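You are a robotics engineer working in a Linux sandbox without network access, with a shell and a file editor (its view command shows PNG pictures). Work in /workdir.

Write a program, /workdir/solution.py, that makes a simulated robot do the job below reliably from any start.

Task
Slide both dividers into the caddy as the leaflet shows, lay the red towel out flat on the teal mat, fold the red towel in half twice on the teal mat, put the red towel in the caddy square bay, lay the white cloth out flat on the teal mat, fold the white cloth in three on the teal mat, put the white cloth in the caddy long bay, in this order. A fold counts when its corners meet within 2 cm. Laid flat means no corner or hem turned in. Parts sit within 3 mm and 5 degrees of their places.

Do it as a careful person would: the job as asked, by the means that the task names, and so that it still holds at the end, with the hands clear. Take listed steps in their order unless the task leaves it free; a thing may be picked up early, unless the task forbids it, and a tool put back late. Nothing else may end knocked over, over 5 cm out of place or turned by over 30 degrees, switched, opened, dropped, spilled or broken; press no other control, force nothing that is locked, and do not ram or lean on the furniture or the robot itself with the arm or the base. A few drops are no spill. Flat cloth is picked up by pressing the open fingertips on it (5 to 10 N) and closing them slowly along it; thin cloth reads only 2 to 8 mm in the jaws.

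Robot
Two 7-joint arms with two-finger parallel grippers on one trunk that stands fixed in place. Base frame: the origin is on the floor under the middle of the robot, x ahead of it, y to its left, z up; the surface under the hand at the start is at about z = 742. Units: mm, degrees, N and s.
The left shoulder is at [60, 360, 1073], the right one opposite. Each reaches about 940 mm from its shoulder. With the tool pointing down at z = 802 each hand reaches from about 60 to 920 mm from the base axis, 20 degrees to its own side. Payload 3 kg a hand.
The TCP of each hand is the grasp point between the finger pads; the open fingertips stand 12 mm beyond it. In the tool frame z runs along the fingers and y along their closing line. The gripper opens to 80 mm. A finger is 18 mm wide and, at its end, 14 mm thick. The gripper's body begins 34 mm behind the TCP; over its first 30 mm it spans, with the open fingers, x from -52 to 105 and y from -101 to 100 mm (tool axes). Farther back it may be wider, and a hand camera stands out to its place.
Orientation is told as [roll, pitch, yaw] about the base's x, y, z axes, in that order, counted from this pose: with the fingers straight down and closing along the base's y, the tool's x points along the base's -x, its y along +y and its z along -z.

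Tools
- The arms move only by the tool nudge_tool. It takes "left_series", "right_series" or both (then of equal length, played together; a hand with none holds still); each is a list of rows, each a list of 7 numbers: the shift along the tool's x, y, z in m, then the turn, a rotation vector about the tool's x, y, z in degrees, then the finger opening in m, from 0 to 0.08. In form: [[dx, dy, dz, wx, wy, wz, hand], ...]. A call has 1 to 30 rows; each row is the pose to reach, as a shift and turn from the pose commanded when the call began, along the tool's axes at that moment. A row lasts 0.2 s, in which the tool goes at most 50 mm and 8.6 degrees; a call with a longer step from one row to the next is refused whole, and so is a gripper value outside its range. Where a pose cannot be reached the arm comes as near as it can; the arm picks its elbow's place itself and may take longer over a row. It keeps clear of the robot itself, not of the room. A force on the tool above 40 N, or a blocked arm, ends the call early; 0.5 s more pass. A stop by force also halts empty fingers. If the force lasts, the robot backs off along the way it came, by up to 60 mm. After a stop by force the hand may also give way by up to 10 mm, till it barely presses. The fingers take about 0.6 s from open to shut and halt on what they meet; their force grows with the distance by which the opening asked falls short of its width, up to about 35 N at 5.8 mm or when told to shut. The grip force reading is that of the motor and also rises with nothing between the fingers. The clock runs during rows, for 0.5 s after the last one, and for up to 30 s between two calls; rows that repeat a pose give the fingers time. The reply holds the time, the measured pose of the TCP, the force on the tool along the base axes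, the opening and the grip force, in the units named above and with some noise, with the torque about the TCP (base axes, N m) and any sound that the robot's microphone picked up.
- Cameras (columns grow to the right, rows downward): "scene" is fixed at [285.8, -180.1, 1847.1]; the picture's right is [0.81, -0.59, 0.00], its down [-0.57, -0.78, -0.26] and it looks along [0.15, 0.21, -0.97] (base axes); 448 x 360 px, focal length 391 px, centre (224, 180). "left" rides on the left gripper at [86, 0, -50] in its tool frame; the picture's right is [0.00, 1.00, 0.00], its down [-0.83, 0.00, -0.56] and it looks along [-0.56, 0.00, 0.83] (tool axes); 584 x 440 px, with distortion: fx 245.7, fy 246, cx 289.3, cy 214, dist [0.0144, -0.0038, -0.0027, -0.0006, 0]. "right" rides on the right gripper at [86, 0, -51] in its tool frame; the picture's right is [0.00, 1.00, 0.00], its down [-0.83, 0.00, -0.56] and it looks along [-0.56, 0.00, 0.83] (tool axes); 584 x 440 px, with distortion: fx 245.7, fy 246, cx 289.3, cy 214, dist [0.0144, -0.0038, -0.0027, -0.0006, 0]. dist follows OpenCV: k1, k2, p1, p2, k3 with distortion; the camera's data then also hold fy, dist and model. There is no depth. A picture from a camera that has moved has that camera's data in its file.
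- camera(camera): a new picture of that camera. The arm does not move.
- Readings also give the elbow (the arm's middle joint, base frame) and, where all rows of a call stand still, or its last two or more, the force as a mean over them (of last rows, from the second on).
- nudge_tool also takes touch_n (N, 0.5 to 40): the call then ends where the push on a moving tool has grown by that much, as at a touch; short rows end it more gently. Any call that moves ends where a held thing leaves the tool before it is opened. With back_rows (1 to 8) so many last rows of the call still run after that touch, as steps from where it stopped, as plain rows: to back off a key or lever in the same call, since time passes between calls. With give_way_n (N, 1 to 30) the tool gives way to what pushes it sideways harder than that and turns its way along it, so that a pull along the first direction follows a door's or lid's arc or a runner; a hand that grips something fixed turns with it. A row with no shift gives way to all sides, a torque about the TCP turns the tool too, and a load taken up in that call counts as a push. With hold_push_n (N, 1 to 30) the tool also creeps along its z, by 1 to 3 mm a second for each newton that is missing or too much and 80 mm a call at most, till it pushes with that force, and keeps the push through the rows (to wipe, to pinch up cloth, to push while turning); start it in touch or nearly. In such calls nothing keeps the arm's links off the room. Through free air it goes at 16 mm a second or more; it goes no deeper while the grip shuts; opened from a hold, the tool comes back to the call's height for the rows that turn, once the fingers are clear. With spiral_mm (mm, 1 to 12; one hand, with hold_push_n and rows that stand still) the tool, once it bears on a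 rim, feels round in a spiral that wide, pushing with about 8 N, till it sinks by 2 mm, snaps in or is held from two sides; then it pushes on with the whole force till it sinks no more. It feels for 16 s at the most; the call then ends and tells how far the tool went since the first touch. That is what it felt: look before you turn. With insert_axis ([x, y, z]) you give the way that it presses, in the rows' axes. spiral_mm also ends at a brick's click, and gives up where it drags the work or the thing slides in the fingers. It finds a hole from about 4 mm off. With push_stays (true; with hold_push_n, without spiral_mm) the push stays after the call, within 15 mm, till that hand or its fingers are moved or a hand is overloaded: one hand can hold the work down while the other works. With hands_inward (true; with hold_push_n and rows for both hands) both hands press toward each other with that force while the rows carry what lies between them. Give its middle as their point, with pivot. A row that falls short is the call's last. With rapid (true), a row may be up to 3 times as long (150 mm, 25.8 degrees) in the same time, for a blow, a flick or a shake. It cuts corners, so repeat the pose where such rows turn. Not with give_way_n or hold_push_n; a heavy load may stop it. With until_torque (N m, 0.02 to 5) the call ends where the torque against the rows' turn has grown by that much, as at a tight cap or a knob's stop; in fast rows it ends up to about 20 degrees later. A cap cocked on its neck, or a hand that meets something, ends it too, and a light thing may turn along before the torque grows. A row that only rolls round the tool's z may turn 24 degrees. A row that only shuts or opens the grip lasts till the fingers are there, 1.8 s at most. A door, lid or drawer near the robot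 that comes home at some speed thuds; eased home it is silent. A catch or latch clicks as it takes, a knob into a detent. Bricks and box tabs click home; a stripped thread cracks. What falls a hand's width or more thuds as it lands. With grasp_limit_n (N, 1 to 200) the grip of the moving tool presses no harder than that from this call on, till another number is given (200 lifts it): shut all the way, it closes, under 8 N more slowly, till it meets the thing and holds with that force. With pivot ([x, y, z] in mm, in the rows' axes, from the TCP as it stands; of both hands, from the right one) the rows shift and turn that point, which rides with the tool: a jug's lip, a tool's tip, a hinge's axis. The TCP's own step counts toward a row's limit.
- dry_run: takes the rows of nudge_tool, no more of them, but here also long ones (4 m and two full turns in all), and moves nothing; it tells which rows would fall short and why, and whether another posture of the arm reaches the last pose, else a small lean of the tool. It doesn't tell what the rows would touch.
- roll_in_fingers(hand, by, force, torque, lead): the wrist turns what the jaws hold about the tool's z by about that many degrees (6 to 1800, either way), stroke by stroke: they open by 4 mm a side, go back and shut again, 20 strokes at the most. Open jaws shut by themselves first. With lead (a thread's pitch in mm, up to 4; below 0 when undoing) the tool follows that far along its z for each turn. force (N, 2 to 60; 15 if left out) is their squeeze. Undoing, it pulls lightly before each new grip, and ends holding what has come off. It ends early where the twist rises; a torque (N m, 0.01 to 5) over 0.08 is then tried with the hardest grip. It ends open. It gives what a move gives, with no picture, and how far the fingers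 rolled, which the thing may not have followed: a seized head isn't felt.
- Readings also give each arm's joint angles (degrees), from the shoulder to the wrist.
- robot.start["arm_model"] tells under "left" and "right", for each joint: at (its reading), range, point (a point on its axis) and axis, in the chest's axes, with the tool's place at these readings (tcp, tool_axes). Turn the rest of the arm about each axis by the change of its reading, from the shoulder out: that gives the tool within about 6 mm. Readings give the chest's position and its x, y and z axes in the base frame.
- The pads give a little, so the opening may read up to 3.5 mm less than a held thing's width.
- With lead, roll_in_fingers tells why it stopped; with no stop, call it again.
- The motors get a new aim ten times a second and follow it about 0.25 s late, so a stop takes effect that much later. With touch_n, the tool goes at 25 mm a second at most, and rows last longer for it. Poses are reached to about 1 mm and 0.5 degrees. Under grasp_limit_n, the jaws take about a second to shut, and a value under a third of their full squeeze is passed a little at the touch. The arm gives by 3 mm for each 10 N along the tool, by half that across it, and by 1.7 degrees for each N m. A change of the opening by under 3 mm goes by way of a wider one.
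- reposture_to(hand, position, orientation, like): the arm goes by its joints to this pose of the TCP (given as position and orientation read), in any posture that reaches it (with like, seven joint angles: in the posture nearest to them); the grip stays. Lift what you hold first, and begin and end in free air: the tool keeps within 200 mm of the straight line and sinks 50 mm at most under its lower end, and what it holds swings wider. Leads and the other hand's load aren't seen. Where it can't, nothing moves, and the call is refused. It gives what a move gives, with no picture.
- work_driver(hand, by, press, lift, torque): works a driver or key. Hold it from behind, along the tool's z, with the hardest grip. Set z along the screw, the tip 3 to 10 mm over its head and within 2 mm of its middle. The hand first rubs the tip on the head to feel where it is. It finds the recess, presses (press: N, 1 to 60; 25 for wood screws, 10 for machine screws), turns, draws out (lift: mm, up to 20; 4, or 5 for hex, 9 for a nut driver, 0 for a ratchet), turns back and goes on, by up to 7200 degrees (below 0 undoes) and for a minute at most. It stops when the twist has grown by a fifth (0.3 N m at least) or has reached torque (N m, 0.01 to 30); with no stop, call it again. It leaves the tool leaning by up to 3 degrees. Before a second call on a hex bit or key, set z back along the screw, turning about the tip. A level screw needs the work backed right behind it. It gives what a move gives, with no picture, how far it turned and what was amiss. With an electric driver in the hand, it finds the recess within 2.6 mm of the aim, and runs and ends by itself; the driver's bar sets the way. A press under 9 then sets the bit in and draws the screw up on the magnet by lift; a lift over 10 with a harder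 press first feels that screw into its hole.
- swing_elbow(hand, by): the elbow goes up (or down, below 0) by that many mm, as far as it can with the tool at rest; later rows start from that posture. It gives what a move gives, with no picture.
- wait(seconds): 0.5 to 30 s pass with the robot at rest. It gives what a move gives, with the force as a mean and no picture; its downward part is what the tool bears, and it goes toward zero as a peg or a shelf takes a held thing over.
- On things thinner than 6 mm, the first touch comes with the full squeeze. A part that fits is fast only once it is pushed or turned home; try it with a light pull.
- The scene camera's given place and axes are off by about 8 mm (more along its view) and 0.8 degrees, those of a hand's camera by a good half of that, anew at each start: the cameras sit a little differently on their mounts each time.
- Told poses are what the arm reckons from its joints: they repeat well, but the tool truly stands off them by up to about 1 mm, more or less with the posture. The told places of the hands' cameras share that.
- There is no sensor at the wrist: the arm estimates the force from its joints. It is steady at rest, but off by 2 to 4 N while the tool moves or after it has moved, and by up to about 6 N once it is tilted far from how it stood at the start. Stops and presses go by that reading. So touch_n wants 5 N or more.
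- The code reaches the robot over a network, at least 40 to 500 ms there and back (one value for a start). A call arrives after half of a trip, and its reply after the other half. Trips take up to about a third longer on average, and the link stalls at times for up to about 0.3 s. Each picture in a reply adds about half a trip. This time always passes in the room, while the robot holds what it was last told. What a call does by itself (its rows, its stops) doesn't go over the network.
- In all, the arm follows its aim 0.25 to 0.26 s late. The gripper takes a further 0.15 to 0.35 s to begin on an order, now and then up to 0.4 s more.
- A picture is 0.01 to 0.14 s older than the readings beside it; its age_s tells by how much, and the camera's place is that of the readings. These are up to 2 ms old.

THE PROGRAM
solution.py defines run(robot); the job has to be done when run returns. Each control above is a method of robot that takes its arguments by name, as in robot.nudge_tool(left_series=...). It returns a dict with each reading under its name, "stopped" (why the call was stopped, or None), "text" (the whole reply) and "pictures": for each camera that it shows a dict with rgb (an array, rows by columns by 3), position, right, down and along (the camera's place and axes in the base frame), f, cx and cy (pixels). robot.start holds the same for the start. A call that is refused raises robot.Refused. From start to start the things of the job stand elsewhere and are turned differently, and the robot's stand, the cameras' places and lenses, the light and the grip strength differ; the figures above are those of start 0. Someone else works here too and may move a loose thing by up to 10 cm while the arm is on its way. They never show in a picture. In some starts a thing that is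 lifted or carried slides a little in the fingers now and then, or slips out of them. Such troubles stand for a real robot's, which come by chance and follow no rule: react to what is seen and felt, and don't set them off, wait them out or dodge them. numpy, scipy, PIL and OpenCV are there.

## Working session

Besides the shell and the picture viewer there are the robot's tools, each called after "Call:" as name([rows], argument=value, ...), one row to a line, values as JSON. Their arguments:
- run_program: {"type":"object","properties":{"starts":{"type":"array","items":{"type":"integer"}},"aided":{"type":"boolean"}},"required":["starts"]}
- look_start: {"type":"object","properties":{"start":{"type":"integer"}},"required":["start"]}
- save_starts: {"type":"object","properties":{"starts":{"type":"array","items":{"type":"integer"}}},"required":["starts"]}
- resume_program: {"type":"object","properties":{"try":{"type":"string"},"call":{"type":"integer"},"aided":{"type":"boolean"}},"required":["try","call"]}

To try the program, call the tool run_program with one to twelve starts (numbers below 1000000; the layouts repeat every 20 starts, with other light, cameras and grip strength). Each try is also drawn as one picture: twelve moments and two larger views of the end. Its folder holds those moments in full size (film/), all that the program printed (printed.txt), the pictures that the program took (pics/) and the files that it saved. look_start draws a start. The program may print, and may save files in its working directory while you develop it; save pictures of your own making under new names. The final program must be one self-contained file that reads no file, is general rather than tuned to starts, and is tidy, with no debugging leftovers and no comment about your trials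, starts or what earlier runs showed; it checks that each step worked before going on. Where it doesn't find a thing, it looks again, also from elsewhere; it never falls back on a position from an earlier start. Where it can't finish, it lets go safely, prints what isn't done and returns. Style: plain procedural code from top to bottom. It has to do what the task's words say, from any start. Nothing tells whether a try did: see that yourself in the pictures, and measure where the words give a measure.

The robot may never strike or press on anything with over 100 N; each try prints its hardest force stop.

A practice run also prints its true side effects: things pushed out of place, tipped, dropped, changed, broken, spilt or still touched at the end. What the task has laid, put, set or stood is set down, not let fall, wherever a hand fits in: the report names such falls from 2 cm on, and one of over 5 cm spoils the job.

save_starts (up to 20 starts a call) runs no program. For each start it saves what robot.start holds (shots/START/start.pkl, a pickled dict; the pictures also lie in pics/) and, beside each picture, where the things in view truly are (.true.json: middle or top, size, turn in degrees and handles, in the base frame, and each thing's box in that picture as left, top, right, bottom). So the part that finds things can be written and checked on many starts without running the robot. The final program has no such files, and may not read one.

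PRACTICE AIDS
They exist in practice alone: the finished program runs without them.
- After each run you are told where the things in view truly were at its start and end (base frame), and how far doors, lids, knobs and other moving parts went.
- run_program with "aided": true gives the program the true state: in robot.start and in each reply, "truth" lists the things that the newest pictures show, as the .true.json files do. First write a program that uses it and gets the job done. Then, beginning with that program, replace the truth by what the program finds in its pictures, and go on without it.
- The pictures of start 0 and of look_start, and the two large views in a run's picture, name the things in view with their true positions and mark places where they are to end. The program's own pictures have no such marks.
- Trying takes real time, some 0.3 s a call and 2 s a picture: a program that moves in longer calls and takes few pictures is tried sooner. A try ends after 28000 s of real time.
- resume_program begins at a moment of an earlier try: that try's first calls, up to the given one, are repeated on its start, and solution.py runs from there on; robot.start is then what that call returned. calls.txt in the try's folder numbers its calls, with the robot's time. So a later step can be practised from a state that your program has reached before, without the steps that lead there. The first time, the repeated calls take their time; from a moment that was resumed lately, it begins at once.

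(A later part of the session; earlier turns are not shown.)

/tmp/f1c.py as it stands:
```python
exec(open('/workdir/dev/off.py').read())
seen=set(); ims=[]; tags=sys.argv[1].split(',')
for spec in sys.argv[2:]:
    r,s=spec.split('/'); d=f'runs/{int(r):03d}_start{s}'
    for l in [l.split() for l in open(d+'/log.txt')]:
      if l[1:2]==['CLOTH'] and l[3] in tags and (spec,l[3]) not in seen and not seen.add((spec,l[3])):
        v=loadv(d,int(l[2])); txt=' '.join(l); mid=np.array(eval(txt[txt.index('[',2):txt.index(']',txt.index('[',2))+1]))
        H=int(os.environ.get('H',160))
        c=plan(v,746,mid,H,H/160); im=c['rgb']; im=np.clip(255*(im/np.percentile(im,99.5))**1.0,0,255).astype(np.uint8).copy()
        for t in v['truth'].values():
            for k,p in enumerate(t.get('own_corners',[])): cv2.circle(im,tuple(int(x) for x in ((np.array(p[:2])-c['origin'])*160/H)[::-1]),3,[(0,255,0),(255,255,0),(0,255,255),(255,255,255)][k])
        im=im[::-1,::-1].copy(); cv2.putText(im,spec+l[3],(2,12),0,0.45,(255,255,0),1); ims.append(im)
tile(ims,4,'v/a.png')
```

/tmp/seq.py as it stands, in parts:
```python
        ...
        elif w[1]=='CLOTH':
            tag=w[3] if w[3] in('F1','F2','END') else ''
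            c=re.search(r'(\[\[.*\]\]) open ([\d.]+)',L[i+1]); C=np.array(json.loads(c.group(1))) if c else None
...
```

Call:
run_program(starts=[0,1,2,3,4,5,6,8,9,10,13,16], aided=true)

```text
start 0: the program ran to its end; ended at 320 s after 128 calls; force stops 0; side effects: wipe towel is still touched; picture: runs/049_start0/film.png
truly, at the start (base frame, mm): long divider middle [510.0, 476.0, 769.0], turned -90.0 degrees; short divider middle [510.0, 417.0, 769.0], turned -90.0 degrees; red towel middle [449.0, 309.0, 756.0], its own corners [[382.0, 377.0, 753.0], [386.0, 242.0, 742.0], [508.0, 230.0, 749.0], [533.0, 359.0, 741.0]], 31% lying open; teal mat top [525.0, 40.0, 742.0], turned -90.0 degrees; caddy square bay top [457.0, -232.0, 744.0], turned -90.0 degrees; white cloth middle [624.0, 300.0, 755.0], its own corners [[575.0, 381.0, 741.0], [577.0, 242.0, 741.0], [705.0, 211.0, 741.0], [681.0, 391.0, 741.0]], 36% lying open; caddy long bay top [510.0, -382.0, 744.0], turned -90.0 degrees; caddy middle [510.0, -295.0, 760.0], turned -90.0 degrees; leaflet middle [883.0, -29.0, 873.0], turned -98.0 degrees
truly, at the end (base frame, mm): long divider middle [510.0, 476.0, 769.0], turned -90.0 degrees; short divider middle [510.0, 417.0, 769.0], turned -90.0 degrees; red towel middle [441.0, 122.0, 865.0], its own corners [[446.0, 160.0, 780.0], [422.0, 174.0, 819.0], [443.0, 182.0, 809.0], [442.0, 170.0, 804.0]], 9% lying open; teal mat top [525.0, 40.0, 742.0], turned -90.0 degrees; caddy square bay top [457.0, -232.0, 744.0], turned -90.0 degrees; white cloth middle [624.0, 300.0, 755.0], its own corners [[575.0, 381.0, 741.0], [577.0, 242.0, 741.0], [705.0, 211.0, 741.0], [681.0, 391.0, 741.0]], 36% lying open; caddy long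 bay top [510.0, -382.0, 744.0], turned -90.0 degrees; caddy middle [510.0, -295.0, 760.0], turned -90.0 degrees; leaflet middle [883.0, -29.0, 873.0], turned -98.0 degrees
FAILED cap

start 1: the program ran to its end; ended at 326 s after 132 calls; force stops 0; side effects: wipe towel is still touched; picture: runs/049_start1/film.png
truly, at the start (base frame, mm): long divider middle [510.0, 476.0, 769.0], turned -90.0 degrees; short divider middle [510.0, 417.0, 769.0], turned -90.0 degrees; red towel middle [449.0, 310.0, 756.0], its own corners [[382.0, 377.0, 753.0], [386.0, 243.0, 742.0], [508.0, 230.0, 749.0], [533.0, 359.0, 741.0]], 31% lying open; teal mat top [525.0, 40.0, 742.0], turned -90.0 degrees; caddy square bay top [458.0, -232.0, 744.0], turned -90.0 degrees; white cloth middle [624.0, 300.0, 755.0], its own corners [[575.0, 381.0, 741.0], [577.0, 242.0, 741.0], [705.0, 212.0, 741.0], [681.0, 391.0, 741.0]], 36% lying open; caddy long bay top [510.0, -382.0, 744.0], turned -90.0 degrees; caddy middle [510.0, -295.0, 760.0], turned -90.0 degrees; leaflet middle [869.0, -161.0, 873.0], turned -82.0 degrees; stock carton middle [915.0, 500.0, 795.0], turned -94.0 degrees
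truly, at the end (base frame, mm): long divider middle [510.0, 476.0, 769.0], turned -90.0 degrees; short divider middle [510.0, 417.0, 769.0], turned -90.0 degrees; red towel middle [452.0, -234.0, 757.0], its own corners [[406.0, -166.0, 745.0], [390.0, -185.0, 764.0], [418.0, -177.0, 749.0], [411.0, -174.0, 748.0]], 21% lying open; teal mat top [525.0, 40.0, 742.0], turned -90.0 degrees; caddy square bay top [458.0, -232.0, 744.0], turned -90.0 degrees; white cloth middle [624.0, 300.0, 755.0], its own corners [[575.0, 381.0, 741.0], [577.0, 242.0, 741.0], [705.0, 212.0, 741.0], [681.0, 391.0, 741.0]], 36% lying open; caddy middle [510.0, -295.0, 760.0], turned -90.0 degrees; leaflet middle [869.0, -161.0, 873.0], turned -82.0 degrees
FAILED cap

start 2: the program ran to its end; ended at 316 s after 139 calls; force stops 0; side effects: none; picture: runs/049_start2/film.png
truly, at the start (base frame, mm): long divider middle [510.0, 476.0, 769.0], turned -90.0 degrees; short divider middle [510.0, 417.0, 769.0], turned -90.0 degrees; red towel middle [449.0, 310.0, 756.0], its own corners [[382.0, 377.0, 753.0], [386.0, 243.0, 742.0], [508.0, 230.0, 749.0], [533.0, 359.0, 741.0]], 31% lying open; teal mat top [525.0, 40.0, 742.0], turned -90.0 degrees; caddy square bay top [458.0, -232.0, 744.0], turned -90.0 degrees; white cloth middle [624.0, 300.0, 755.0], its own corners [[575.0, 381.0, 741.0], [577.0, 242.0, 741.0], [705.0, 212.0, 741.0], [681.0, 391.0, 741.0]], 36% lying open; caddy long bay top [510.0, -382.0, 744.0], turned -90.0 degrees; caddy middle [510.0, -295.0, 760.0], turned -90.0 degrees
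truly, at the end (base frame, mm): long divider middle [510.0, 476.0, 769.0], turned -90.0 degrees; short divider middle [510.0, 417.0, 769.0], turned -90.0 degrees; red towel middle [454.0, -229.0, 751.0], its own corners [[385.0, -152.0, 751.0], [399.0, -188.0, 760.0], [404.0, -169.0, 755.0], [407.0, -162.0, 752.0]], 26% lying open; teal mat top [525.0, 40.0, 742.0], turned -90.0 degrees; caddy square bay top [458.0, -232.0, 744.0], turned -90.0 degrees; white cloth middle [624.0, 300.0, 755.0], its own corners [[575.0, 381.0, 741.0], [577.0, 242.0, 741.0], [705.0, 212.0, 741.0], [681.0, 391.0, 741.0]], 36% lying open; caddy long bay top [510.0, -382.0, 744.0], turned -90.0 degrees; caddy middle [510.0, -295.0, 760.0], turned -90.0 degrees

start 3: the program ran to its end; ended at 304 s after 140 calls; force stops 0; side effects: none; picture: runs/049_start3/film.png
truly, at the start (base frame, mm): long divider middle [510.0, 476.0, 769.0], turned -90.0 degrees; short divider middle [510.0, 417.0, 769.0], turned -90.0 degrees; red towel middle [449.0, 309.0, 756.0], its own corners [[382.0, 377.0, 753.0], [386.0, 242.0, 742.0], [508.0, 230.0, 749.0], [533.0, 359.0, 741.0]], 31% lying open; teal mat top [525.0, 40.0, 742.0], turned -90.0 degrees; caddy square bay top [457.0, -232.0, 744.0], turned -90.0 degrees; white cloth middle [624.0, 300.0, 755.0], its own corners [[575.0, 381.0, 741.0], [577.0, 242.0, 741.0], [705.0, 211.0, 741.0], [681.0, 391.0, 741.0]], 36% lying open; caddy long bay top [510.0, -382.0, 744.0], turned -90.0 degrees; caddy middle [510.0, -295.0, 760.0], turned -90.0 degrees; leaflet middle [865.0, 2.0, 873.0], turned -102.0 degrees; stock carton middle [915.0, 500.0, 795.0], turned -94.0 degrees
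truly, at the end (base frame, mm): long divider middle [510.0, 476.0, 769.0], turned -90.0 degrees; short divider middle [510.0, 417.0, 769.0], turned -90.0 degrees; red towel middle [443.0, -238.0, 758.0], its own corners [[403.0, -188.0, 745.0], [380.0, -187.0, 762.0], [383.0, -174.0, 746.0], [402.0, -176.0, 745.0]], 25% lying open; teal mat top [525.0, 40.0, 742.0], turned -90.0 degrees; caddy square bay top [457.0, -232.0, 744.0], turned -90.0 degrees; white cloth middle [624.0, 300.0, 755.0], its own corners [[575.0, 381.0, 741.0], [577.0, 242.0, 741.0], [705.0, 211.0, 741.0], [681.0, 391.0, 741.0]], 36% lying open; caddy long bay top [510.0, -382.0, 744.0], turned -90.0 degrees; caddy middle [510.0, -295.0, 760.0], turned -90.0 degrees

start 4: the program ran to its end; ended at 327 s after 139 calls; force stops 0; side effects: none; picture: runs/049_start4/film.png
truly, at the start (base frame, mm): long divider middle [510.0, 476.0, 769.0], turned -90.0 degrees; short divider middle [510.0, 417.0, 769.0], turned -90.0 degrees; red towel middle [449.0, 310.0, 756.0], its own corners [[382.0, 377.0, 753.0], [386.0, 243.0, 742.0], [508.0, 230.0, 749.0], [533.0, 359.0, 741.0]], 31% lying open; teal mat top [525.0, 40.0, 742.0], turned -90.0 degrees; caddy square bay top [458.0, -232.0, 744.0], turned -90.0 degrees; white cloth middle [624.0, 300.0, 755.0], its own corners [[575.0, 381.0, 741.0], [577.0, 242.0, 741.0], [705.0, 212.0, 741.0], [681.0, 391.0, 741.0]], 36% lying open; caddy long bay top [510.0, -382.0, 744.0], turned -90.0 degrees; caddy middle [510.0, -295.0, 760.0], turned -90.0 degrees
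truly, at the end (base frame, mm): long divider middle [510.0, 476.0, 769.0], turned -90.0 degrees; short divider middle [510.0, 417.0, 769.0], turned -90.0 degrees; red towel middle [454.0, -237.0, 752.0], its own corners [[391.0, -181.0, 746.0], [403.0, -187.0, 759.0], [374.0, -183.0, 750.0], [390.0, -184.0, 749.0]], 27% lying open; teal mat top [525.0, 40.0, 742.0], turned -90.0 degrees; caddy square bay top [458.0, -232.0, 744.0], turned -90.0 degrees; white cloth middle [624.0, 300.0, 755.0], its own corners [[575.0, 381.0, 741.0], [577.0, 242.0, 741.0], [705.0, 212.0, 741.0], [681.0, 391.0, 741.0]], 36% lying open; caddy long bay top [510.0, -382.0, 744.0], turned -90.0 degrees; caddy middle [510.0, -295.0, 760.0], turned -90.0 degrees; leaflet middle [881.0, -134.0, 873.0], turned -95.0 degrees

start 5: the program ran to its end; ended at 307 s after 128 calls; force stops 0; side effects: none; picture: runs/049_start5/film.png
truly, at the start (base frame, mm): long divider middle [510.0, 476.0, 769.0], turned -90.0 degrees; short divider middle [510.0, 417.0, 769.0], turned -90.0 degrees; red towel middle [449.0, 310.0, 756.0], its own corners [[382.0, 377.0, 753.0], [386.0, 243.0, 742.0], [508.0, 230.0, 749.0], [533.0, 359.0, 741.0]], 31% lying open; teal mat top [525.0, 40.0, 742.0], turned -90.0 degrees; caddy square bay top [458.0, -232.0, 744.0], turned -90.0 degrees; white cloth middle [624.0, 300.0, 755.0], its own corners [[575.0, 381.0, 741.0], [577.0, 242.0, 741.0], [705.0, 212.0, 741.0], [681.0, 391.0, 741.0]], 36% lying open; caddy long bay top [510.0, -382.0, 744.0], turned -90.0 degrees; caddy middle [510.0, -295.0, 760.0], turned -90.0 degrees; leaflet middle [880.0, 42.0, 873.0], turned -87.0 degrees
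truly, at the end (base frame, mm): long divider middle [510.0, 476.0, 769.0], turned -90.0 degrees; short divider middle [510.0, 417.0, 769.0], turned -90.0 degrees; red towel middle [456.0, -235.0, 751.0], its own corners [[383.0, -184.0, 747.0], [398.0, -219.0, 763.0], [386.0, -186.0, 759.0], [405.0, -162.0, 750.0]], 28% lying open; teal mat top [525.0, 40.0, 742.0], turned -90.0 degrees; caddy square bay top [458.0, -232.0, 744.0], turned -90.0 degrees; white cloth middle [624.0, 300.0, 755.0], its own corners [[575.0, 381.0, 741.0], [577.0, 242.0, 741.0], [705.0, 212.0, 741.0], [681.0, 391.0, 741.0]], 36% lying open; caddy long bay top [510.0, -382.0, 744.0], turned -90.0 degrees; caddy middle [510.0, -295.0, 760.0], turned -90.0 degrees

start 6: the program ran to its end; ended at 295 s after 131 calls; force stops 0; side effects: none; picture: runs/049_start6/film.png
truly, at the start (base frame, mm): long divider middle [510.0, 476.0, 769.0], turned -90.0 degrees; short divider middle [510.0, 417.0, 769.0], turned -90.0 degrees; red towel middle [449.0, 309.0, 756.0], its own corners [[382.0, 377.0, 753.0], [386.0, 242.0, 742.0], [508.0, 230.0, 749.0], [533.0, 359.0, 741.0]], 31% lying open; teal mat top [525.0, 40.0, 742.0], turned -90.0 degrees; caddy square bay top [457.0, -232.0, 744.0], turned -90.0 degrees; white cloth middle [624.0, 300.0, 755.0], its own corners [[575.0, 381.0, 741.0], [577.0, 242.0, 741.0], [705.0, 211.0, 741.0], [681.0, 391.0, 741.0]], 36% lying open; caddy long bay top [510.0, -382.0, 744.0], turned -90.0 degrees; leaflet middle [825.0, 55.0, 873.0], turned -90.0 degrees; caddy middle [510.0, -295.0, 760.0], turned -90.0 degrees
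truly, at the end (base frame, mm): long divider middle [510.0, 476.0, 769.0], turned -90.0 degrees; short divider middle [510.0, 417.0, 769.0], turned -90.0 degrees; red towel middle [453.0, -225.0, 752.0], its own corners [[403.0, -158.0, 749.0], [389.0, -178.0, 748.0], [396.0, -163.0, 750.0], [402.0, -165.0, 749.0]], 27% lying open; teal mat top [525.0, 40.0, 742.0], turned -90.0 degrees; caddy square bay top [457.0, -232.0, 744.0], turned -90.0 degrees; white cloth middle [624.0, 300.0, 755.0], its own corners [[575.0, 381.0, 741.0], [577.0, 242.0, 741.0], [705.0, 211.0, 741.0], [681.0, 391.0, 741.0]], 36% lying open; caddy middle [510.0, -295.0, 760.0], turned -90.0 degrees; leaflet middle [825.0, 55.0, 873.0], turned -90.0 degrees
FAILED cap

start 8: the program ran to its end; ended at 319 s after 130 calls; force stops 0; side effects: wipe towel is still touched; picture: runs/049_start8/film.png
truly, at the start (base frame, mm): long divider middle [510.0, 476.0, 769.0], turned -90.0 degrees; short divider middle [510.0, 417.0, 769.0], turned -90.0 degrees; red towel middle [449.0, 310.0, 756.0], its own corners [[382.0, 377.0, 753.0], [386.0, 243.0, 742.0], [508.0, 230.0, 749.0], [533.0, 359.0, 741.0]], 31% lying open; teal mat top [525.0, 40.0, 742.0], turned -90.0 degrees; caddy square bay top [458.0, -232.0, 744.0], turned -90.0 degrees; white cloth middle [624.0, 300.0, 755.0], its own corners [[575.0, 381.0, 741.0], [577.0, 242.0, 741.0], [705.0, 212.0, 741.0], [681.0, 391.0, 741.0]], 36% lying open; caddy long bay top [510.0, -382.0, 744.0], turned -90.0 degrees; caddy middle [510.0, -295.0, 760.0], turned -90.0 degrees
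truly, at the end (base frame, mm): long divider middle [510.0, 476.0, 769.0], turned -90.0 degrees; short divider middle [510.0, 417.0, 769.0], turned -90.0 degrees; red towel middle [450.0, -234.0, 755.0], its own corners [[390.0, -163.0, 756.0], [395.0, -204.0, 769.0], [418.0, -183.0, 750.0], [408.0, -164.0, 748.0]], 22% lying open; teal mat top [525.0, 40.0, 742.0], turned -90.0 degrees; caddy square bay top [458.0, -232.0, 744.0], turned -90.0 degrees; white cloth middle [624.0, 300.0, 755.0], its own corners [[575.0, 381.0, 741.0], [577.0, 242.0, 741.0], [705.0, 212.0, 741.0], [681.0, 391.0, 741.0]], 36% lying open; caddy long bay top [510.0, -382.0, 744.0], turned -90.0 degrees; caddy middle [510.0, -295.0, 760.0], turned -90.0 degrees; leaflet middle [836.0, -9.0, 873.0], turned -96.0 degrees
FAILED cap

start 9: the program ran to its end; ended at 310 s after 138 calls; force stops 0; side effects: none; picture: runs/049_start9/film.png
truly, at the start (base frame, mm): long divider middle [510.0, 476.0, 769.0], turned -90.0 degrees; short divider middle [510.0, 417.0, 769.0], turned -90.0 degrees; red towel middle [449.0, 309.0, 756.0], its own corners [[382.0, 377.0, 753.0], [386.0, 242.0, 742.0], [508.0, 230.0, 749.0], [533.0, 359.0, 741.0]], 31% lying open; teal mat top [525.0, 40.0, 742.0], turned -90.0 degrees; caddy square bay top [457.0, -232.0, 744.0], turned -90.0 degrees; white cloth middle [624.0, 300.0, 755.0], its own corners [[575.0, 381.0, 741.0], [577.0, 242.0, 741.0], [705.0, 211.0, 741.0], [681.0, 391.0, 741.0]], 36% lying open; caddy long bay top [510.0, -382.0, 744.0], turned -90.0 degrees; leaflet middle [867.0, -61.0, 873.0], turned -94.0 degrees; caddy middle [510.0, -295.0, 760.0], turned -90.0 degrees
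truly, at the end (base frame, mm): long divider middle [510.0, 476.0, 769.0], turned -90.0 degrees; short divider middle [510.0, 417.0, 769.0], turned -90.0 degrees; red towel middle [447.0, -232.0, 751.0], its own corners [[385.0, -164.0, 745.0], [383.0, -189.0, 757.0], [383.0, -179.0, 750.0], [389.0, -167.0, 751.0]], 26% lying open; teal mat top [525.0, 40.0, 742.0], turned -90.0 degrees; caddy square bay top [457.0, -232.0, 744.0], turned -90.0 degrees; white cloth middle [624.0, 300.0, 755.0], its own corners [[575.0, 381.0, 741.0], [577.0, 242.0, 741.0], [705.0, 211.0, 741.0], [681.0, 391.0, 741.0]], 36% lying open; caddy long bay top [510.0, -382.0, 744.0], turned -90.0 degrees; caddy middle [510.0, -295.0, 760.0], turned -90.0 degrees; leaflet middle [867.0, -61.0, 873.0], turned -94.0 degrees

start 10: the program ran to its end; ended at 319 s after 132 calls; force stops 0; side effects: none; picture: runs/049_start10/film.png
truly, at the start (base frame, mm): long divider middle [510.0, 476.0, 769.0], turned -90.0 degrees; short divider middle [510.0, 417.0, 769.0], turned -90.0 degrees; red towel middle [449.0, 309.0, 756.0], its own corners [[382.0, 377.0, 753.0], [386.0, 242.0, 742.0], [508.0, 230.0, 749.0], [533.0, 359.0, 741.0]], 31% lying open; teal mat top [525.0, 40.0, 742.0], turned -90.0 degrees; caddy square bay top [457.0, -232.0, 744.0], turned -90.0 degrees; white cloth middle [624.0, 300.0, 755.0], its own corners [[575.0, 381.0, 741.0], [577.0, 242.0, 741.0], [705.0, 211.0, 741.0], [681.0, 391.0, 741.0]], 36% lying open; caddy long bay top [510.0, -382.0, 744.0], turned -90.0 degrees; caddy middle [510.0, -295.0, 760.0], turned -90.0 degrees; stock carton middle [915.0, 500.0, 795.0], turned -94.0 degrees
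truly, at the end (base frame, mm): long divider middle [510.0, 476.0, 769.0], turned -90.0 degrees; short divider middle [510.0, 417.0, 769.0], turned -90.0 degrees; red towel middle [447.0, -235.0, 751.0], its own corners [[390.0, -177.0, 746.0], [381.0, -198.0, 757.0], [373.0, -177.0, 751.0], [392.0, -177.0, 747.0]], 29% lying open; teal mat top [525.0, 40.0, 742.0], turned -90.0 degrees; caddy square bay top [457.0, -232.0, 744.0], turned -90.0 degrees; white cloth middle [624.0, 300.0, 755.0], its own corners [[575.0, 381.0, 741.0], [577.0, 242.0, 741.0], [705.0, 211.0, 741.0], [681.0, 391.0, 741.0]], 36% lying open; caddy middle [510.0, -295.0, 760.0], turned -90.0 degrees; leaflet middle [810.0, -96.0, 873.0], turned -100.0 degrees
FAILED cap

start 13: the program ran to its end; ended at 289 s after 138 calls; force stops 0; side effects: none; picture: runs/049_start13/film.png
truly, at the start (base frame, mm): long divider middle [510.0, 476.0, 769.0], turned -90.0 degrees; short divider middle [510.0, 417.0, 769.0], turned -90.0 degrees; red towel middle [449.0, 310.0, 756.0], its own corners [[382.0, 377.0, 753.0], [386.0, 243.0, 742.0], [508.0, 230.0, 749.0], [533.0, 359.0, 741.0]], 31% lying open; teal mat top [525.0, 40.0, 742.0], turned -90.0 degrees; caddy square bay top [458.0, -232.0, 744.0], turned -90.0 degrees; white cloth middle [624.0, 300.0, 755.0], its own corners [[575.0, 381.0, 741.0], [577.0, 242.0, 741.0], [705.0, 212.0, 741.0], [681.0, 391.0, 741.0]], 36% lying open; caddy long bay top [510.0, -382.0, 744.0], turned -90.0 degrees; leaflet middle [813.0, -125.0, 873.0], turned -96.0 degrees; caddy middle [510.0, -295.0, 760.0], turned -90.0 degrees
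truly, at the end (base frame, mm): long divider middle [510.0, 476.0, 769.0], turned -90.0 degrees; short divider middle [510.0, 417.0, 769.0], turned -90.0 degrees; red towel middle [456.0, -232.0, 751.0], its own corners [[386.0, -180.0, 749.0], [404.0, -202.0, 755.0], [389.0, -180.0, 754.0], [402.0, -155.0, 746.0]], 30% lying open; teal mat top [525.0, 40.0, 742.0], turned -90.0 degrees; caddy square bay top [458.0, -232.0, 744.0], turned -90.0 degrees; white cloth middle [624.0, 300.0, 755.0], its own corners [[575.0, 381.0, 741.0], [577.0, 242.0, 741.0], [705.0, 212.0, 741.0], [681.0, 391.0, 741.0]], 36% lying open; caddy long bay top [510.0, -382.0, 744.0], turned -90.0 degrees; caddy middle [510.0, -295.0, 760.0], turned -90.0 degrees; leaflet middle [813.0, -125.0, 873.0], turned -96.0 degrees
FAILED cap

start 16: the program ran to its end; ended at 305 s after 131 calls; force stops 0; side effects: wipe towel is still touched; picture: runs/049_start16/film.png
truly, at the start (base frame, mm): long divider middle [510.0, 476.0, 769.0], turned -90.0 degrees; short divider middle [510.0, 417.0, 769.0], turned -90.0 degrees; red towel middle [449.0, 310.0, 756.0], its own corners [[382.0, 377.0, 753.0], [386.0, 243.0, 742.0], [508.0, 230.0, 749.0], [533.0, 359.0, 741.0]], 31% lying open; teal mat top [525.0, 40.0, 742.0], turned -90.0 degrees; caddy square bay top [458.0, -232.0, 744.0], turned -90.0 degrees; white cloth middle [624.0, 300.0, 755.0], its own corners [[575.0, 381.0, 741.0], [577.0, 242.0, 741.0], [705.0, 212.0, 741.0], [681.0, 391.0, 741.0]], 36% lying open; caddy long bay top [510.0, -382.0, 744.0], turned -90.0 degrees; caddy middle [510.0, -295.0, 760.0], turned -90.0 degrees
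truly, at the end (base frame, mm): long divider middle [510.0, 476.0, 769.0], turned -90.0 degrees; short divider middle [510.0, 417.0, 769.0], turned -90.0 degrees; red towel middle [453.0, -242.0, 754.0], its own corners [[372.0, -225.0, 756.0], [398.0, -195.0, 752.0], [379.0, -185.0, 747.0], [413.0, -176.0, 745.0]], 25% lying open; teal mat top [525.0, 40.0, 742.0], turned -90.0 degrees; caddy square bay top [458.0, -232.0, 744.0], turned -90.0 degrees; white cloth middle [624.0, 300.0, 755.0], its own corners [[575.0, 381.0, 741.0], [577.0, 242.0, 741.0], [705.0, 212.0, 741.0], [681.0, 391.0, 741.0]], 36% lying open; caddy middle [510.0, -295.0, 760.0], turned -90.0 degrees; leaflet middle [886.0, -8.0, 873.0], turned -93.0 degrees
FAILED cap
```

```bash
cd /workdir; sed -i "s/'F1','F2'/'F1','F2','F3'/" /tmp/seq.py; python3 /tmp/seq.py 49; H=100 python3 /tmp/f1c.py F2 49/0 49/1 49/2 49/3 49/4 49/5 49/6 49/8 49/9 49/10 49/13 49/16; cp v/a.png v/b.png; H=100 python3 /tmp/f1c.py F3 49/0 49/1 49/2 49/3 49/4 49/5 49/6 49/8 49/9 49/10 49/13 49/16
```

```text
== 0 
 VAR  red {fshift: -6.0,goff: -4.0}@20|28 (27.9/31) LAY p2.8,3.2 WALL (51.1/56) LAYe p2.4,2.6 (90.7/97) SMOOTH (95.0/100) p2.4,2.4 
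   F1@242|915 259x133 g12 a46.5 [[372,190,748],[380,-69,746],[375,-67,757],[382,182,756]] pairs 12 15 p5.0 
   F2@274|1087 134x130 g15 a23.5 [[372,190,746],[382,178,756],[401,187,745],[379,181,753]] spread 29 
   F3@292|1147 134x129 g13 a23.2 [[372,190,746],[380,179,755],[404,188,745],[379,181,752]] spread 32 p6.0,4.0 <FAILED cap@320|1305>
== 1 
 VAR  red {fshift: -14.0,goff: -4.0}@20|37 (28.2/31) LAY J p2.3,3.1 WALL <STOP stopped in row 3 (left hand): the held thing left the tool; the c@99|468> (65.8/70) LAYe p2.3,2.3 (91.0/99) SMOOTH (96.0/100) p2.3,2.3 
   F1@236|879 265x136 g15 a49.2 [[377,189,744],[378,-67,743],[380,-65,758],[383,186,756]] pairs 14 15 p3.5 
   F2@268|1049 152x133 g23 a25.6 [[377,189,743],[361,161,770],[385,176,747],[379,182,748]] spread 42 
   F3@285|1100 151x133 g24 a25.5 [[377,189,743],[360,170,765],[385,176,747],[379,182,747]] spread 34 p4.7,6.6 <STOP stopped in row 3 (left hand): the arm was blocked (arm near the o@309|1212> <FAILED cap@326|1347>
== 2 
 VAR  red {fshift: -6.0,slen: 44.0,sside: -18.0,ch: 8.0,goff: -4.0}@18|35 (28.2/31) LAY p3.6,4.7 WALL (51.8/56) LAYe p2.9,2.9 (86.1/92) SMOOTH (93.3/100) p2.5,6.1 
   F1@220|762 265x135 g11 a48.7 [[376,169,750],[394,-89,743],[404,-85,753],[381,165,756]] pairs 9 15 p9.0 
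   F2@248|880 140x138 g15 a25.9 [[375,169,748],[372,136,759],[377,153,754],[380,162,751]] spread 35 
   F3@263|927 139x138 g15 a25.9 [[375,169,747],[372,136,759],[377,154,754],[380,162,751]] spread 35 p5.0,8.3 <STOP stopped in row 2 (left hand): the arm was blocked (forearm on the@284|1024> 
   END@316|1216  [138,123,12] 21.7 [[385,-152,751],[399,-188,760],[404,-169,755],[407,-162,752]] spread 40
== 3 
 VAR  red {fshift: -14.0,slen: 44.0,sside: -18.0,ch: 8.0,goff: -4.0}@17|32 (28.3/31) LAY p2.5,3.2 WALL (61.2/65) LAYe p3.2,2.9 (90.1/97) SMOOTH (95.0/100) p3.2,2.3 
   F1@203|708 266x133 g16 a48.4 [[372,186,745],[374,-73,743],[366,-65,747],[371,176,751]] pairs 12 12 p3.6 
   F2@233|805 157x132 g24 a25.5 [[371,186,743],[345,168,764],[377,183,746],[369,180,744]] spread 40 
   F3@248|851 156x136 g26 a25.7 [[371,186,743],[343,172,759],[376,182,745],[369,180,744]] spread 37 p8.3,4.1 WALL 
   END@304|1176  [134,132,16] 23.4 [[403,-188,745],[380,-187,762],[383,-174,746],[402,-176,745]] spread 30
== 4 
 VAR  red {fshift: -6.0,slen: 54.0,sside: -30.0,ch: 11.0,short: 0.0,goff: -4.0}@19|37 (27.8/31) LAY p3.2,3.5 WALL (57.0/61) LAYe p2.0,3.0 (91.4/99) SMOOTH (95.3/100) p2.5,2.5 
   F1@217|779 265x140 g18 a49.9 [[374,188,744],[382,-68,743],[368,-65,743],[367,187,755]] pairs 13 14 p3.8 
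   F2@253|945 146x134 g12 a26.4 [[374,188,743],[369,162,758],[347,174,753],[364,183,750]] spread 32 
   F3@269|992 149x134 g18 a26.1 [[374,188,743],[366,177,759],[342,175,750],[362,184,747]] spread 35 p4.2,8.0 
   END@327|1288  [143,130,12] 25.0 [[391,-181,746],[403,-187,759],[374,-183,750],[390,-184,749]] spread 31
== 5 
 VAR  red {fshift: -14.0,slen: 54.0,sside: -30.0,ch: 11.0,short: 0.0,goff: -4.0}@18|37 (28.4/31) LAY p2.8,3.5 WALL (66.6/70) LAYe p2.8,2.0 (93.9/100) p2.5,2.0 
   F1@194|705 264x133 g14 a48.4 [[401,195,748],[413,-47,743],[399,-55,743],[404,190,762]] pairs 15 16 p3.8 
   F2@229|868 151x137 g21 a26.7 [[400,195,744],[390,152,763],[381,174,759],[402,193,752]] spread 48 
   F3@245|918 150x136 g21 a26.6 [[400,195,744],[389,153,762],[381,175,759],[402,193,751]] spread 47 p7.5,3.8 
   END@307|1272  [155,137,22] 25.5 [[383,-184,747],[398,-219,763],[386,-186,759],[405,-162,750]] spread 59
== 6 
 VAR  red {fshift: -6.0,goff: 2.0}@18|26 (28.7/31) LAY p2.7,3.6 WALL (59.7/63) LAYe p1.8,2.4 (91.1/96) SMOOTH (96.8/100) p2.4,2.7 
   F1@207|789 268x135 g12 a49.1 [[383,187,751],[377,-68,743],[381,-63,755],[382,184,751]] pairs 3 14 p4.2 
   F2@240|951 140x127 g10 a24.4 [[383,187,751],[376,181,751],[377,182,750],[382,183,751]] spread 9 
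   F3@255|1003 139x127 g11 a24.5 [[383,187,751],[376,180,751],[377,181,750],[382,183,751]] spread 10 p4.8,2.7 <FAILED cap@295|1299>
== 8 
 VAR  red {fshift: -14.0,goff: 2.0}@19|30 (28.1/31) LAY p2.7,3.1 WALL (59.8/64) LAYe p2.7,2.5 (91.5/99) SMOOTH (94.7/100) p2.1,2.5 
   F1@228|819 264x132 g14 a47.8 [[376,185,748],[379,-69,743],[384,-64,766],[381,184,748]] pairs 5 24 p3.4 
   F2@262|1003 141x135 g15 a25.2 [[375,185,747],[369,148,770],[394,170,748],[381,182,747]] spread 44 
   F3@279|1050 145x135 g16 a25.4 [[375,185,747],[365,149,767],[394,169,748],[381,182,747]] spread 42 p5.2,5.3 <STOP stopped in row 2 (left hand): the arm was blocked (arm near the o@302|1170> <FAILED cap@319|1332>
== 9 
 VAR  red {fshift: -6.0,slen: 44.0,sside: -18.0,ch: 8.0,goff: 2.0}@18|26 (28.3/31) LAY p10.3,4.0 WALL (58.6/61) LAYe p2.8,2.6 (91.5/97) SMOOTH (96.9/100) p2.5,2.5 
   F1@211|780 267x135 g14 a49.2 [[377,186,743],[377,-72,743],[385,-71,754],[381,181,759]] pairs 14 17 p10.8 
   F2@240|881 141x140 g15 a26.0 [[377,186,743],[365,152,756],[375,167,750],[375,179,750]] spread 38 
   F3@256|933 147x136 g19 a25.4 [[377,186,743],[359,158,755],[370,168,749],[375,179,750]] spread 35 p6.6,3.9 
   END@310|1271  [129,126,18] 20.8 [[385,-164,745],[383,-189,757],[383,-179,750],[389,-167,751]] spread 28
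== 10 
 VAR  red {fshift: -14.0,slen: 44.0,sside: -18.0,ch: 8.0,goff: 2.0}@19|28 (28.0/31) LAY p3.4,3.8 WALL (63.6/68) LAYe p2.7,2.3 (90.1/96) SMOOTH (95.2/100) p2.5,2.5 
   F1@228|780 263x135 g15 a48.9 [[374,184,747],[379,-70,743],[360,-60,743],[377,185,757]] pairs 10 21 p3.6 
   F2@258|917 149x136 g20 a26.1 [[373,184,744],[361,163,760],[352,175,751],[373,183,749]] spread 29 
   F3@275|976 150x137 g20 a26.2 [[373,184,744],[359,165,758],[352,174,751],[373,183,747]] spread 27 p7.1,4.0 <FAILED cap@318|1296>
== 13 
 VAR  red {fshift: -6.0,slen: 54.0,sside: -30.0,ch: 11.0,short: 0.0,goff: 2.0}@16|32 (28.1/31) LAY p2.5,3.2 WALL (56.3/60) LAYe p3.2,2.8 (90.2/97) SMOOTH (95.3/100) p8.5,2.3 
   F1@195|831 266x137 g14 a49.2 [[375,186,750],[376,-68,743],[359,-68,749],[368,182,750]] pairs 8 18 p3.9 
   F2@224|979 147x139 g20 a27.2 [[375,186,749],[367,151,759],[346,163,753],[367,184,746]] spread 37 
   F3@238|1027 143x137 g20 a26.3 [[374,186,748],[361,153,758],[348,165,748],[367,185,743]] spread 37 p4.1,4.6 WALL <FAILED cap@289|1297>
== 16 
 VAR  red {fshift: -14.0,slen: 54.0,sside: -30.0,ch: 11.0,short: 0.0,goff: 2.0}@18|27 (28.0/31) LAY p3.7,3.3 WALL (62.5/67) LAYe p2.6,2.6 (90.6/96) SMOOTH (95.3/100) p2.6,2.6 
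   F1@221|832 265x138 g18 a48.7 [[375,185,749],[380,-71,745],[367,-73,755],[372,174,761]] pairs 17 17 p3.3 
   F2@251|987 160x140 g25 a27.7 [[374,185,748],[349,148,752],[332,157,748],[364,177,754]] spread 50 
   F3@266|1039 165x131 g25 a27.0 [[374,185,747],[343,157,754],[329,158,748],[362,177,748]] spread 52 p3.3,7.0 WALL <FAILED cap@304|1303>
```

View /workdir/v/b.png

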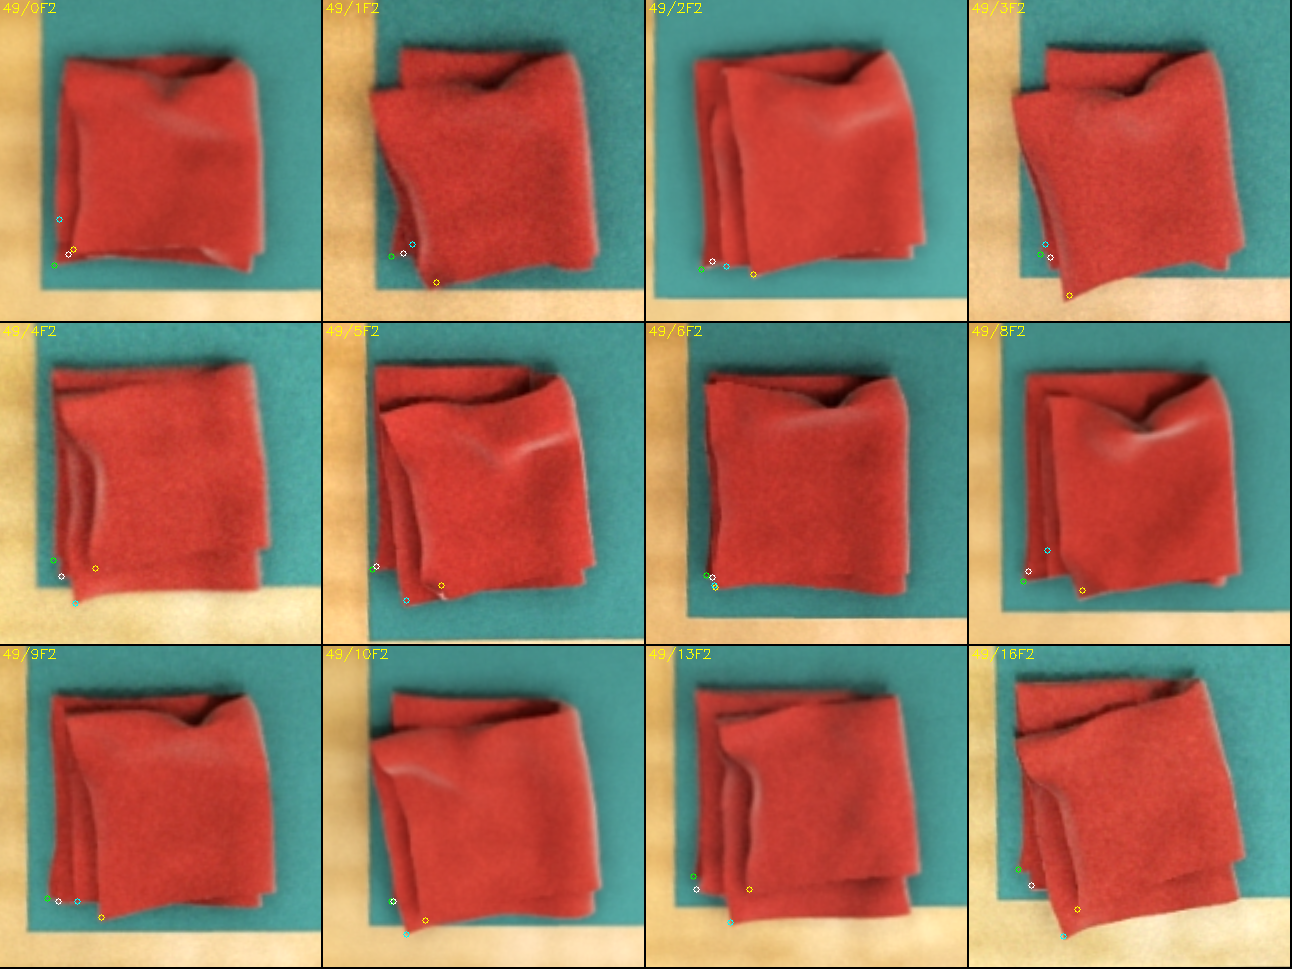

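View /workdir/v/a.png

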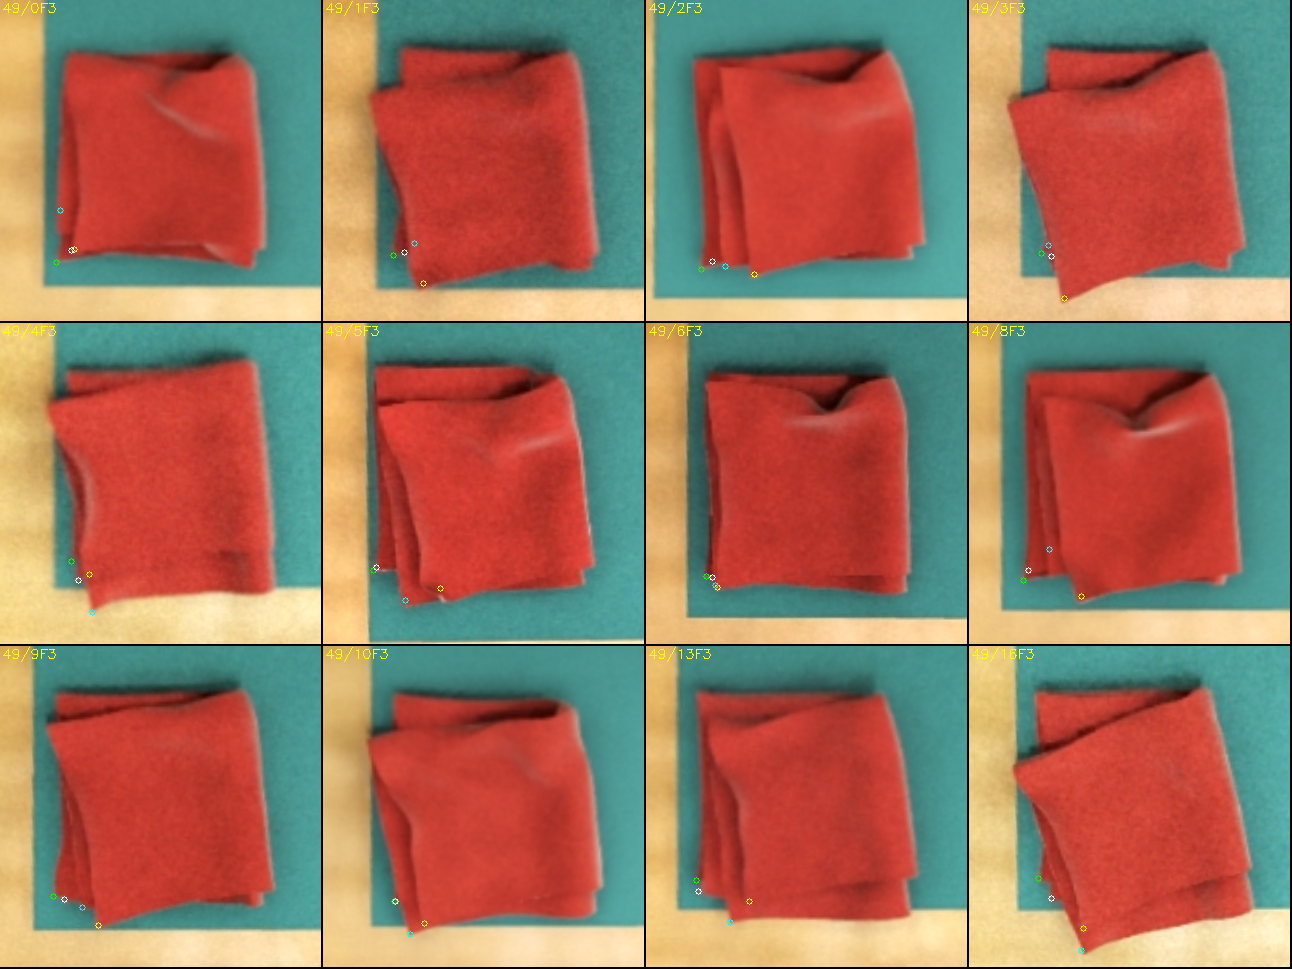

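```bash
cd /workdir; nproc; for r in runs/0{07,10,20,33,34,35,44,47}_start*; do echo $r $(grep -o '^\[[0-9]*|[0-9]*\]' $r/log.txt 2>/dev/null | sed -n '1p;$p'); done | awk '{k=substr($1,6,3); c[k]++; if(c[k]<=2) print; n[k]=c[k]} END{for(k in n) print k, n[k]}'; cat dev/off.py; sed -n 1,158p dev/p20_vision.py | grep -n "^def \|\"\"\"" ; grep -n -A22 "^def plan" dev/p20_vision.py; grep -h "STOP" runs/049_start{1,2,8}/log.txt | cut -c1-200
```

```text
2
runs/007_start0 [3|5] [109|320]
runs/007_start1 [3|6] [120|296]
runs/010_start0 [0|0] [159|278]
runs/010_start1 [0|0] [173|318]
runs/020_start4
runs/033_start0 [199|544] [332|841]
runs/034_start0 [199|2] [290|193]
runs/035_start0 [199|3] [314|305]
runs/044_start0 [0|0] [752|2046]
runs/044_start1 [0|0] [739|2118]
runs/047_start0 [3|5] [398|1562]
runs/047_start1 [2|4] [434|1576]
020 1
033 1
034 1
007 12
044 12
035 1
047 12
010 12
# offline helpers
import glob,pickle,sys,os
os.chdir('/workdir')
for f in sorted(glob.glob('dev/p[0-9][0-9]_*.py')): exec(open(f).read())
STATE.update(balance={h:np.ones(3,np.float32) for h in HANDS}, mount={h:np.zeros(6) for h in HANDS})
np.set_printoptions(precision=2,suppress=True,linewidth=200)
def load(f):
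    p=pickle.load(open(f,'rb')); STATE['reading']=p['read']; return view_of(p,p['cam'])
def runs(n): return [d for d in sorted(glob.glob(f'runs/{n:03d}_*'),key=lambda d:int(d.split('start')[1]))]
def tile(ims,cols,out,sc=1):
    ims=[np.clip(i,0,255).astype(np.uint8) for i in ims]
    ims=[cv2.resize(i,None,fx=sc,fy=sc,interpolation=cv2.INTER_AREA if sc<1 else cv2.INTER_CUBIC) if sc!=1 else i for i in ims]
    H=max(i.shape[0] for i in ims);W=max(i.shape[1] for i in ims)
    ims=[cv2.copyMakeBorder(i,0,H-i.shape[0]+2,0,W-i.shape[1]+2,0) for i in ims]
    while len(ims)%cols: ims.append(np.zeros_like(ims[0]))
    cv2.imwrite(out,np.vstack([np.hstack(ims[j:j+cols]) for j in range(0,len(ims),cols)])[:,:,::-1])
def log(*a): print(*[np.round(x, 1).tolist() if isinstance(x, (np.ndarray, float, np.floating)) else x for x in a])
def show(*a): pass
def tshow(*a): pass
def loadv(d,n):
    p=pickle.load(open(f'{d}/v{n:03d}.pkl','rb')); STATE.update(p['state']); STATE['reading']=p['read']
    v=view_of(p,p['cam']); v['truth']={t['name']:t for t in p['truth'] or []}; v['caller']=p['caller']; return v
def calls(d): return [(int(l.split()[2]),l.split()[3:]) for l in open(d+'/log.txt') if l.split()[1:2]==['look']]
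5:def mounted(view, mount):
6:    """The view as seen from a camera that sits off its told place by mount (shift, then turn, in its own axes)."""
12:def view_of(picture, hand):
23:def look(hand):
27:def pixels_of(view, points):
28:    """Where the points show in the picture; points out of sight get a place outside it."""
42:def rays_of(view, pixels):
47:def on_plane(view, pixels, point, normal=UP):
48:    """Where the pixels' rays meet the plane through the point."""
53:def sample(image, pixels, outside=0.0):
59:def tints(rgb):
60:    """Redness and blueness against green, each between -1 and 1 and free of brightness."""
65:def light(view, weights):
66:    """A mix of the colour channels in linear light, in which blurred edges keep their place."""
70:def colour_mask(rgb, colour):
83:def blobs(mask, least):
84:    """The connected parts of a mask that have at least so many pixels, largest first."""
90:def clear_of_hand(view):
91:    """The part of a hand's picture that its own fingers and body leave free."""
104:def plan(view, z, middle, half, grain=1.0):
105:    """A picture of the plane at height z from straight above: rows run along x, columns along y."""
113:def outline(chart, mask):
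114:    """The outer border of a mask in a plan, as points in the base frame, counter-clockwise."""
120:def box_round(points):
121:    """Middle, heading of the longer side, length and width of the least rectangle round the points."""
128:def box_corners(middle, angle, length, width, z):
134:def edge_pixels(view, signal, start, end, inward, search, least):
135:    """Where the signal rises most steeply towards the inside, near the picture of the line from start to end."""
154:def misses(view, pixels, start, end):
155:    """How many pixels each of these lies off the picture of the line from start to end."""
104:def plan(view, z, middle, half, grain=1.0):
105-    """A picture of the plane at height z from straight above: rows run along x, columns along y."""
106-    ticks = np.arange(-half, half + grain / 2, grain)
107-    xs, ys = np.meshgrid(middle[0] + ticks, middle[1] + ticks, indexing="ij")
108-    pixels = pixels_of(view, np.stack([xs, ys, np.full_like(xs, z)], axis=-1))
109-    return {"rgb": sample(view["rgb"], pixels), "seen": sample(view["free"].astype(np.float32), pixels) > 0.99,
110-            "origin": np.asarray(middle[:2], float) - half, "grain": grain}
111-
112-
113-def outline(chart, mask):
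114-    """The outer border of a mask in a plan, as points in the base frame, counter-clockwise."""
115-    borders, _ = cv2.findContours(mask.astype(np.uint8), cv2.RETR_EXTERNAL, cv2.CHAIN_APPROX_NONE)
116-    points = chart["origin"] + max(borders, key=len)[:, 0, ::-1] * chart["grain"]
117-    return points if cv2.contourArea(points.astype(np.float32), True) > 0 else points[::-1]
118-
119-
120-def box_round(points):
121-    """Middle, heading of the longer side, length and width of the least rectangle round the points."""
122-    middle, (length, width), angle = cv2.minAreaRect(np.asarray(points, np.float32))
123-    if length < width:
124-        length, width, angle = width, length, angle + 90
125-    return np.array(middle, float), wrapped(angle, 0, 180), length, width
126-
[99|468] STOP stopped in row 3 (left hand): the held thing left the tool; the commanded pose is now the measured one
[145|606] STOP stopped in row 4 (left hand): the force on the tool changed by as much as was asked; the commanded pose now lies on the 
[309|1212] STOP stopped in row 3 (left hand): the arm was blocked (arm near the other arm); the commanded pose is now the measured one
[133|533] STOP stopped in row 5 (right hand): the force on the tool changed by as much as was asked; the commanded pose now lies on the
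[284|1024] STOP stopped in row 2 (left hand): the arm was blocked (forearm on the other arm); the commanded pose is now the measured one
[73|299] STOP stopped in row 13 (right hand): the force on the tool changed by as much as was asked; the commanded pose now lies on th
[135|540] STOP stopped in row 4 (right hand): the force on the tool changed by as much as was asked; the commanded pose now lies on the
[294|1088] STOP stopped in row 7 (right hand): the force on the tool changed by as much as was asked; the commanded pose now lies on the
[302|1170] STOP stopped in row 2 (left hand): the arm was blocked (arm near the other arm); the commanded pose is now the measured one
```

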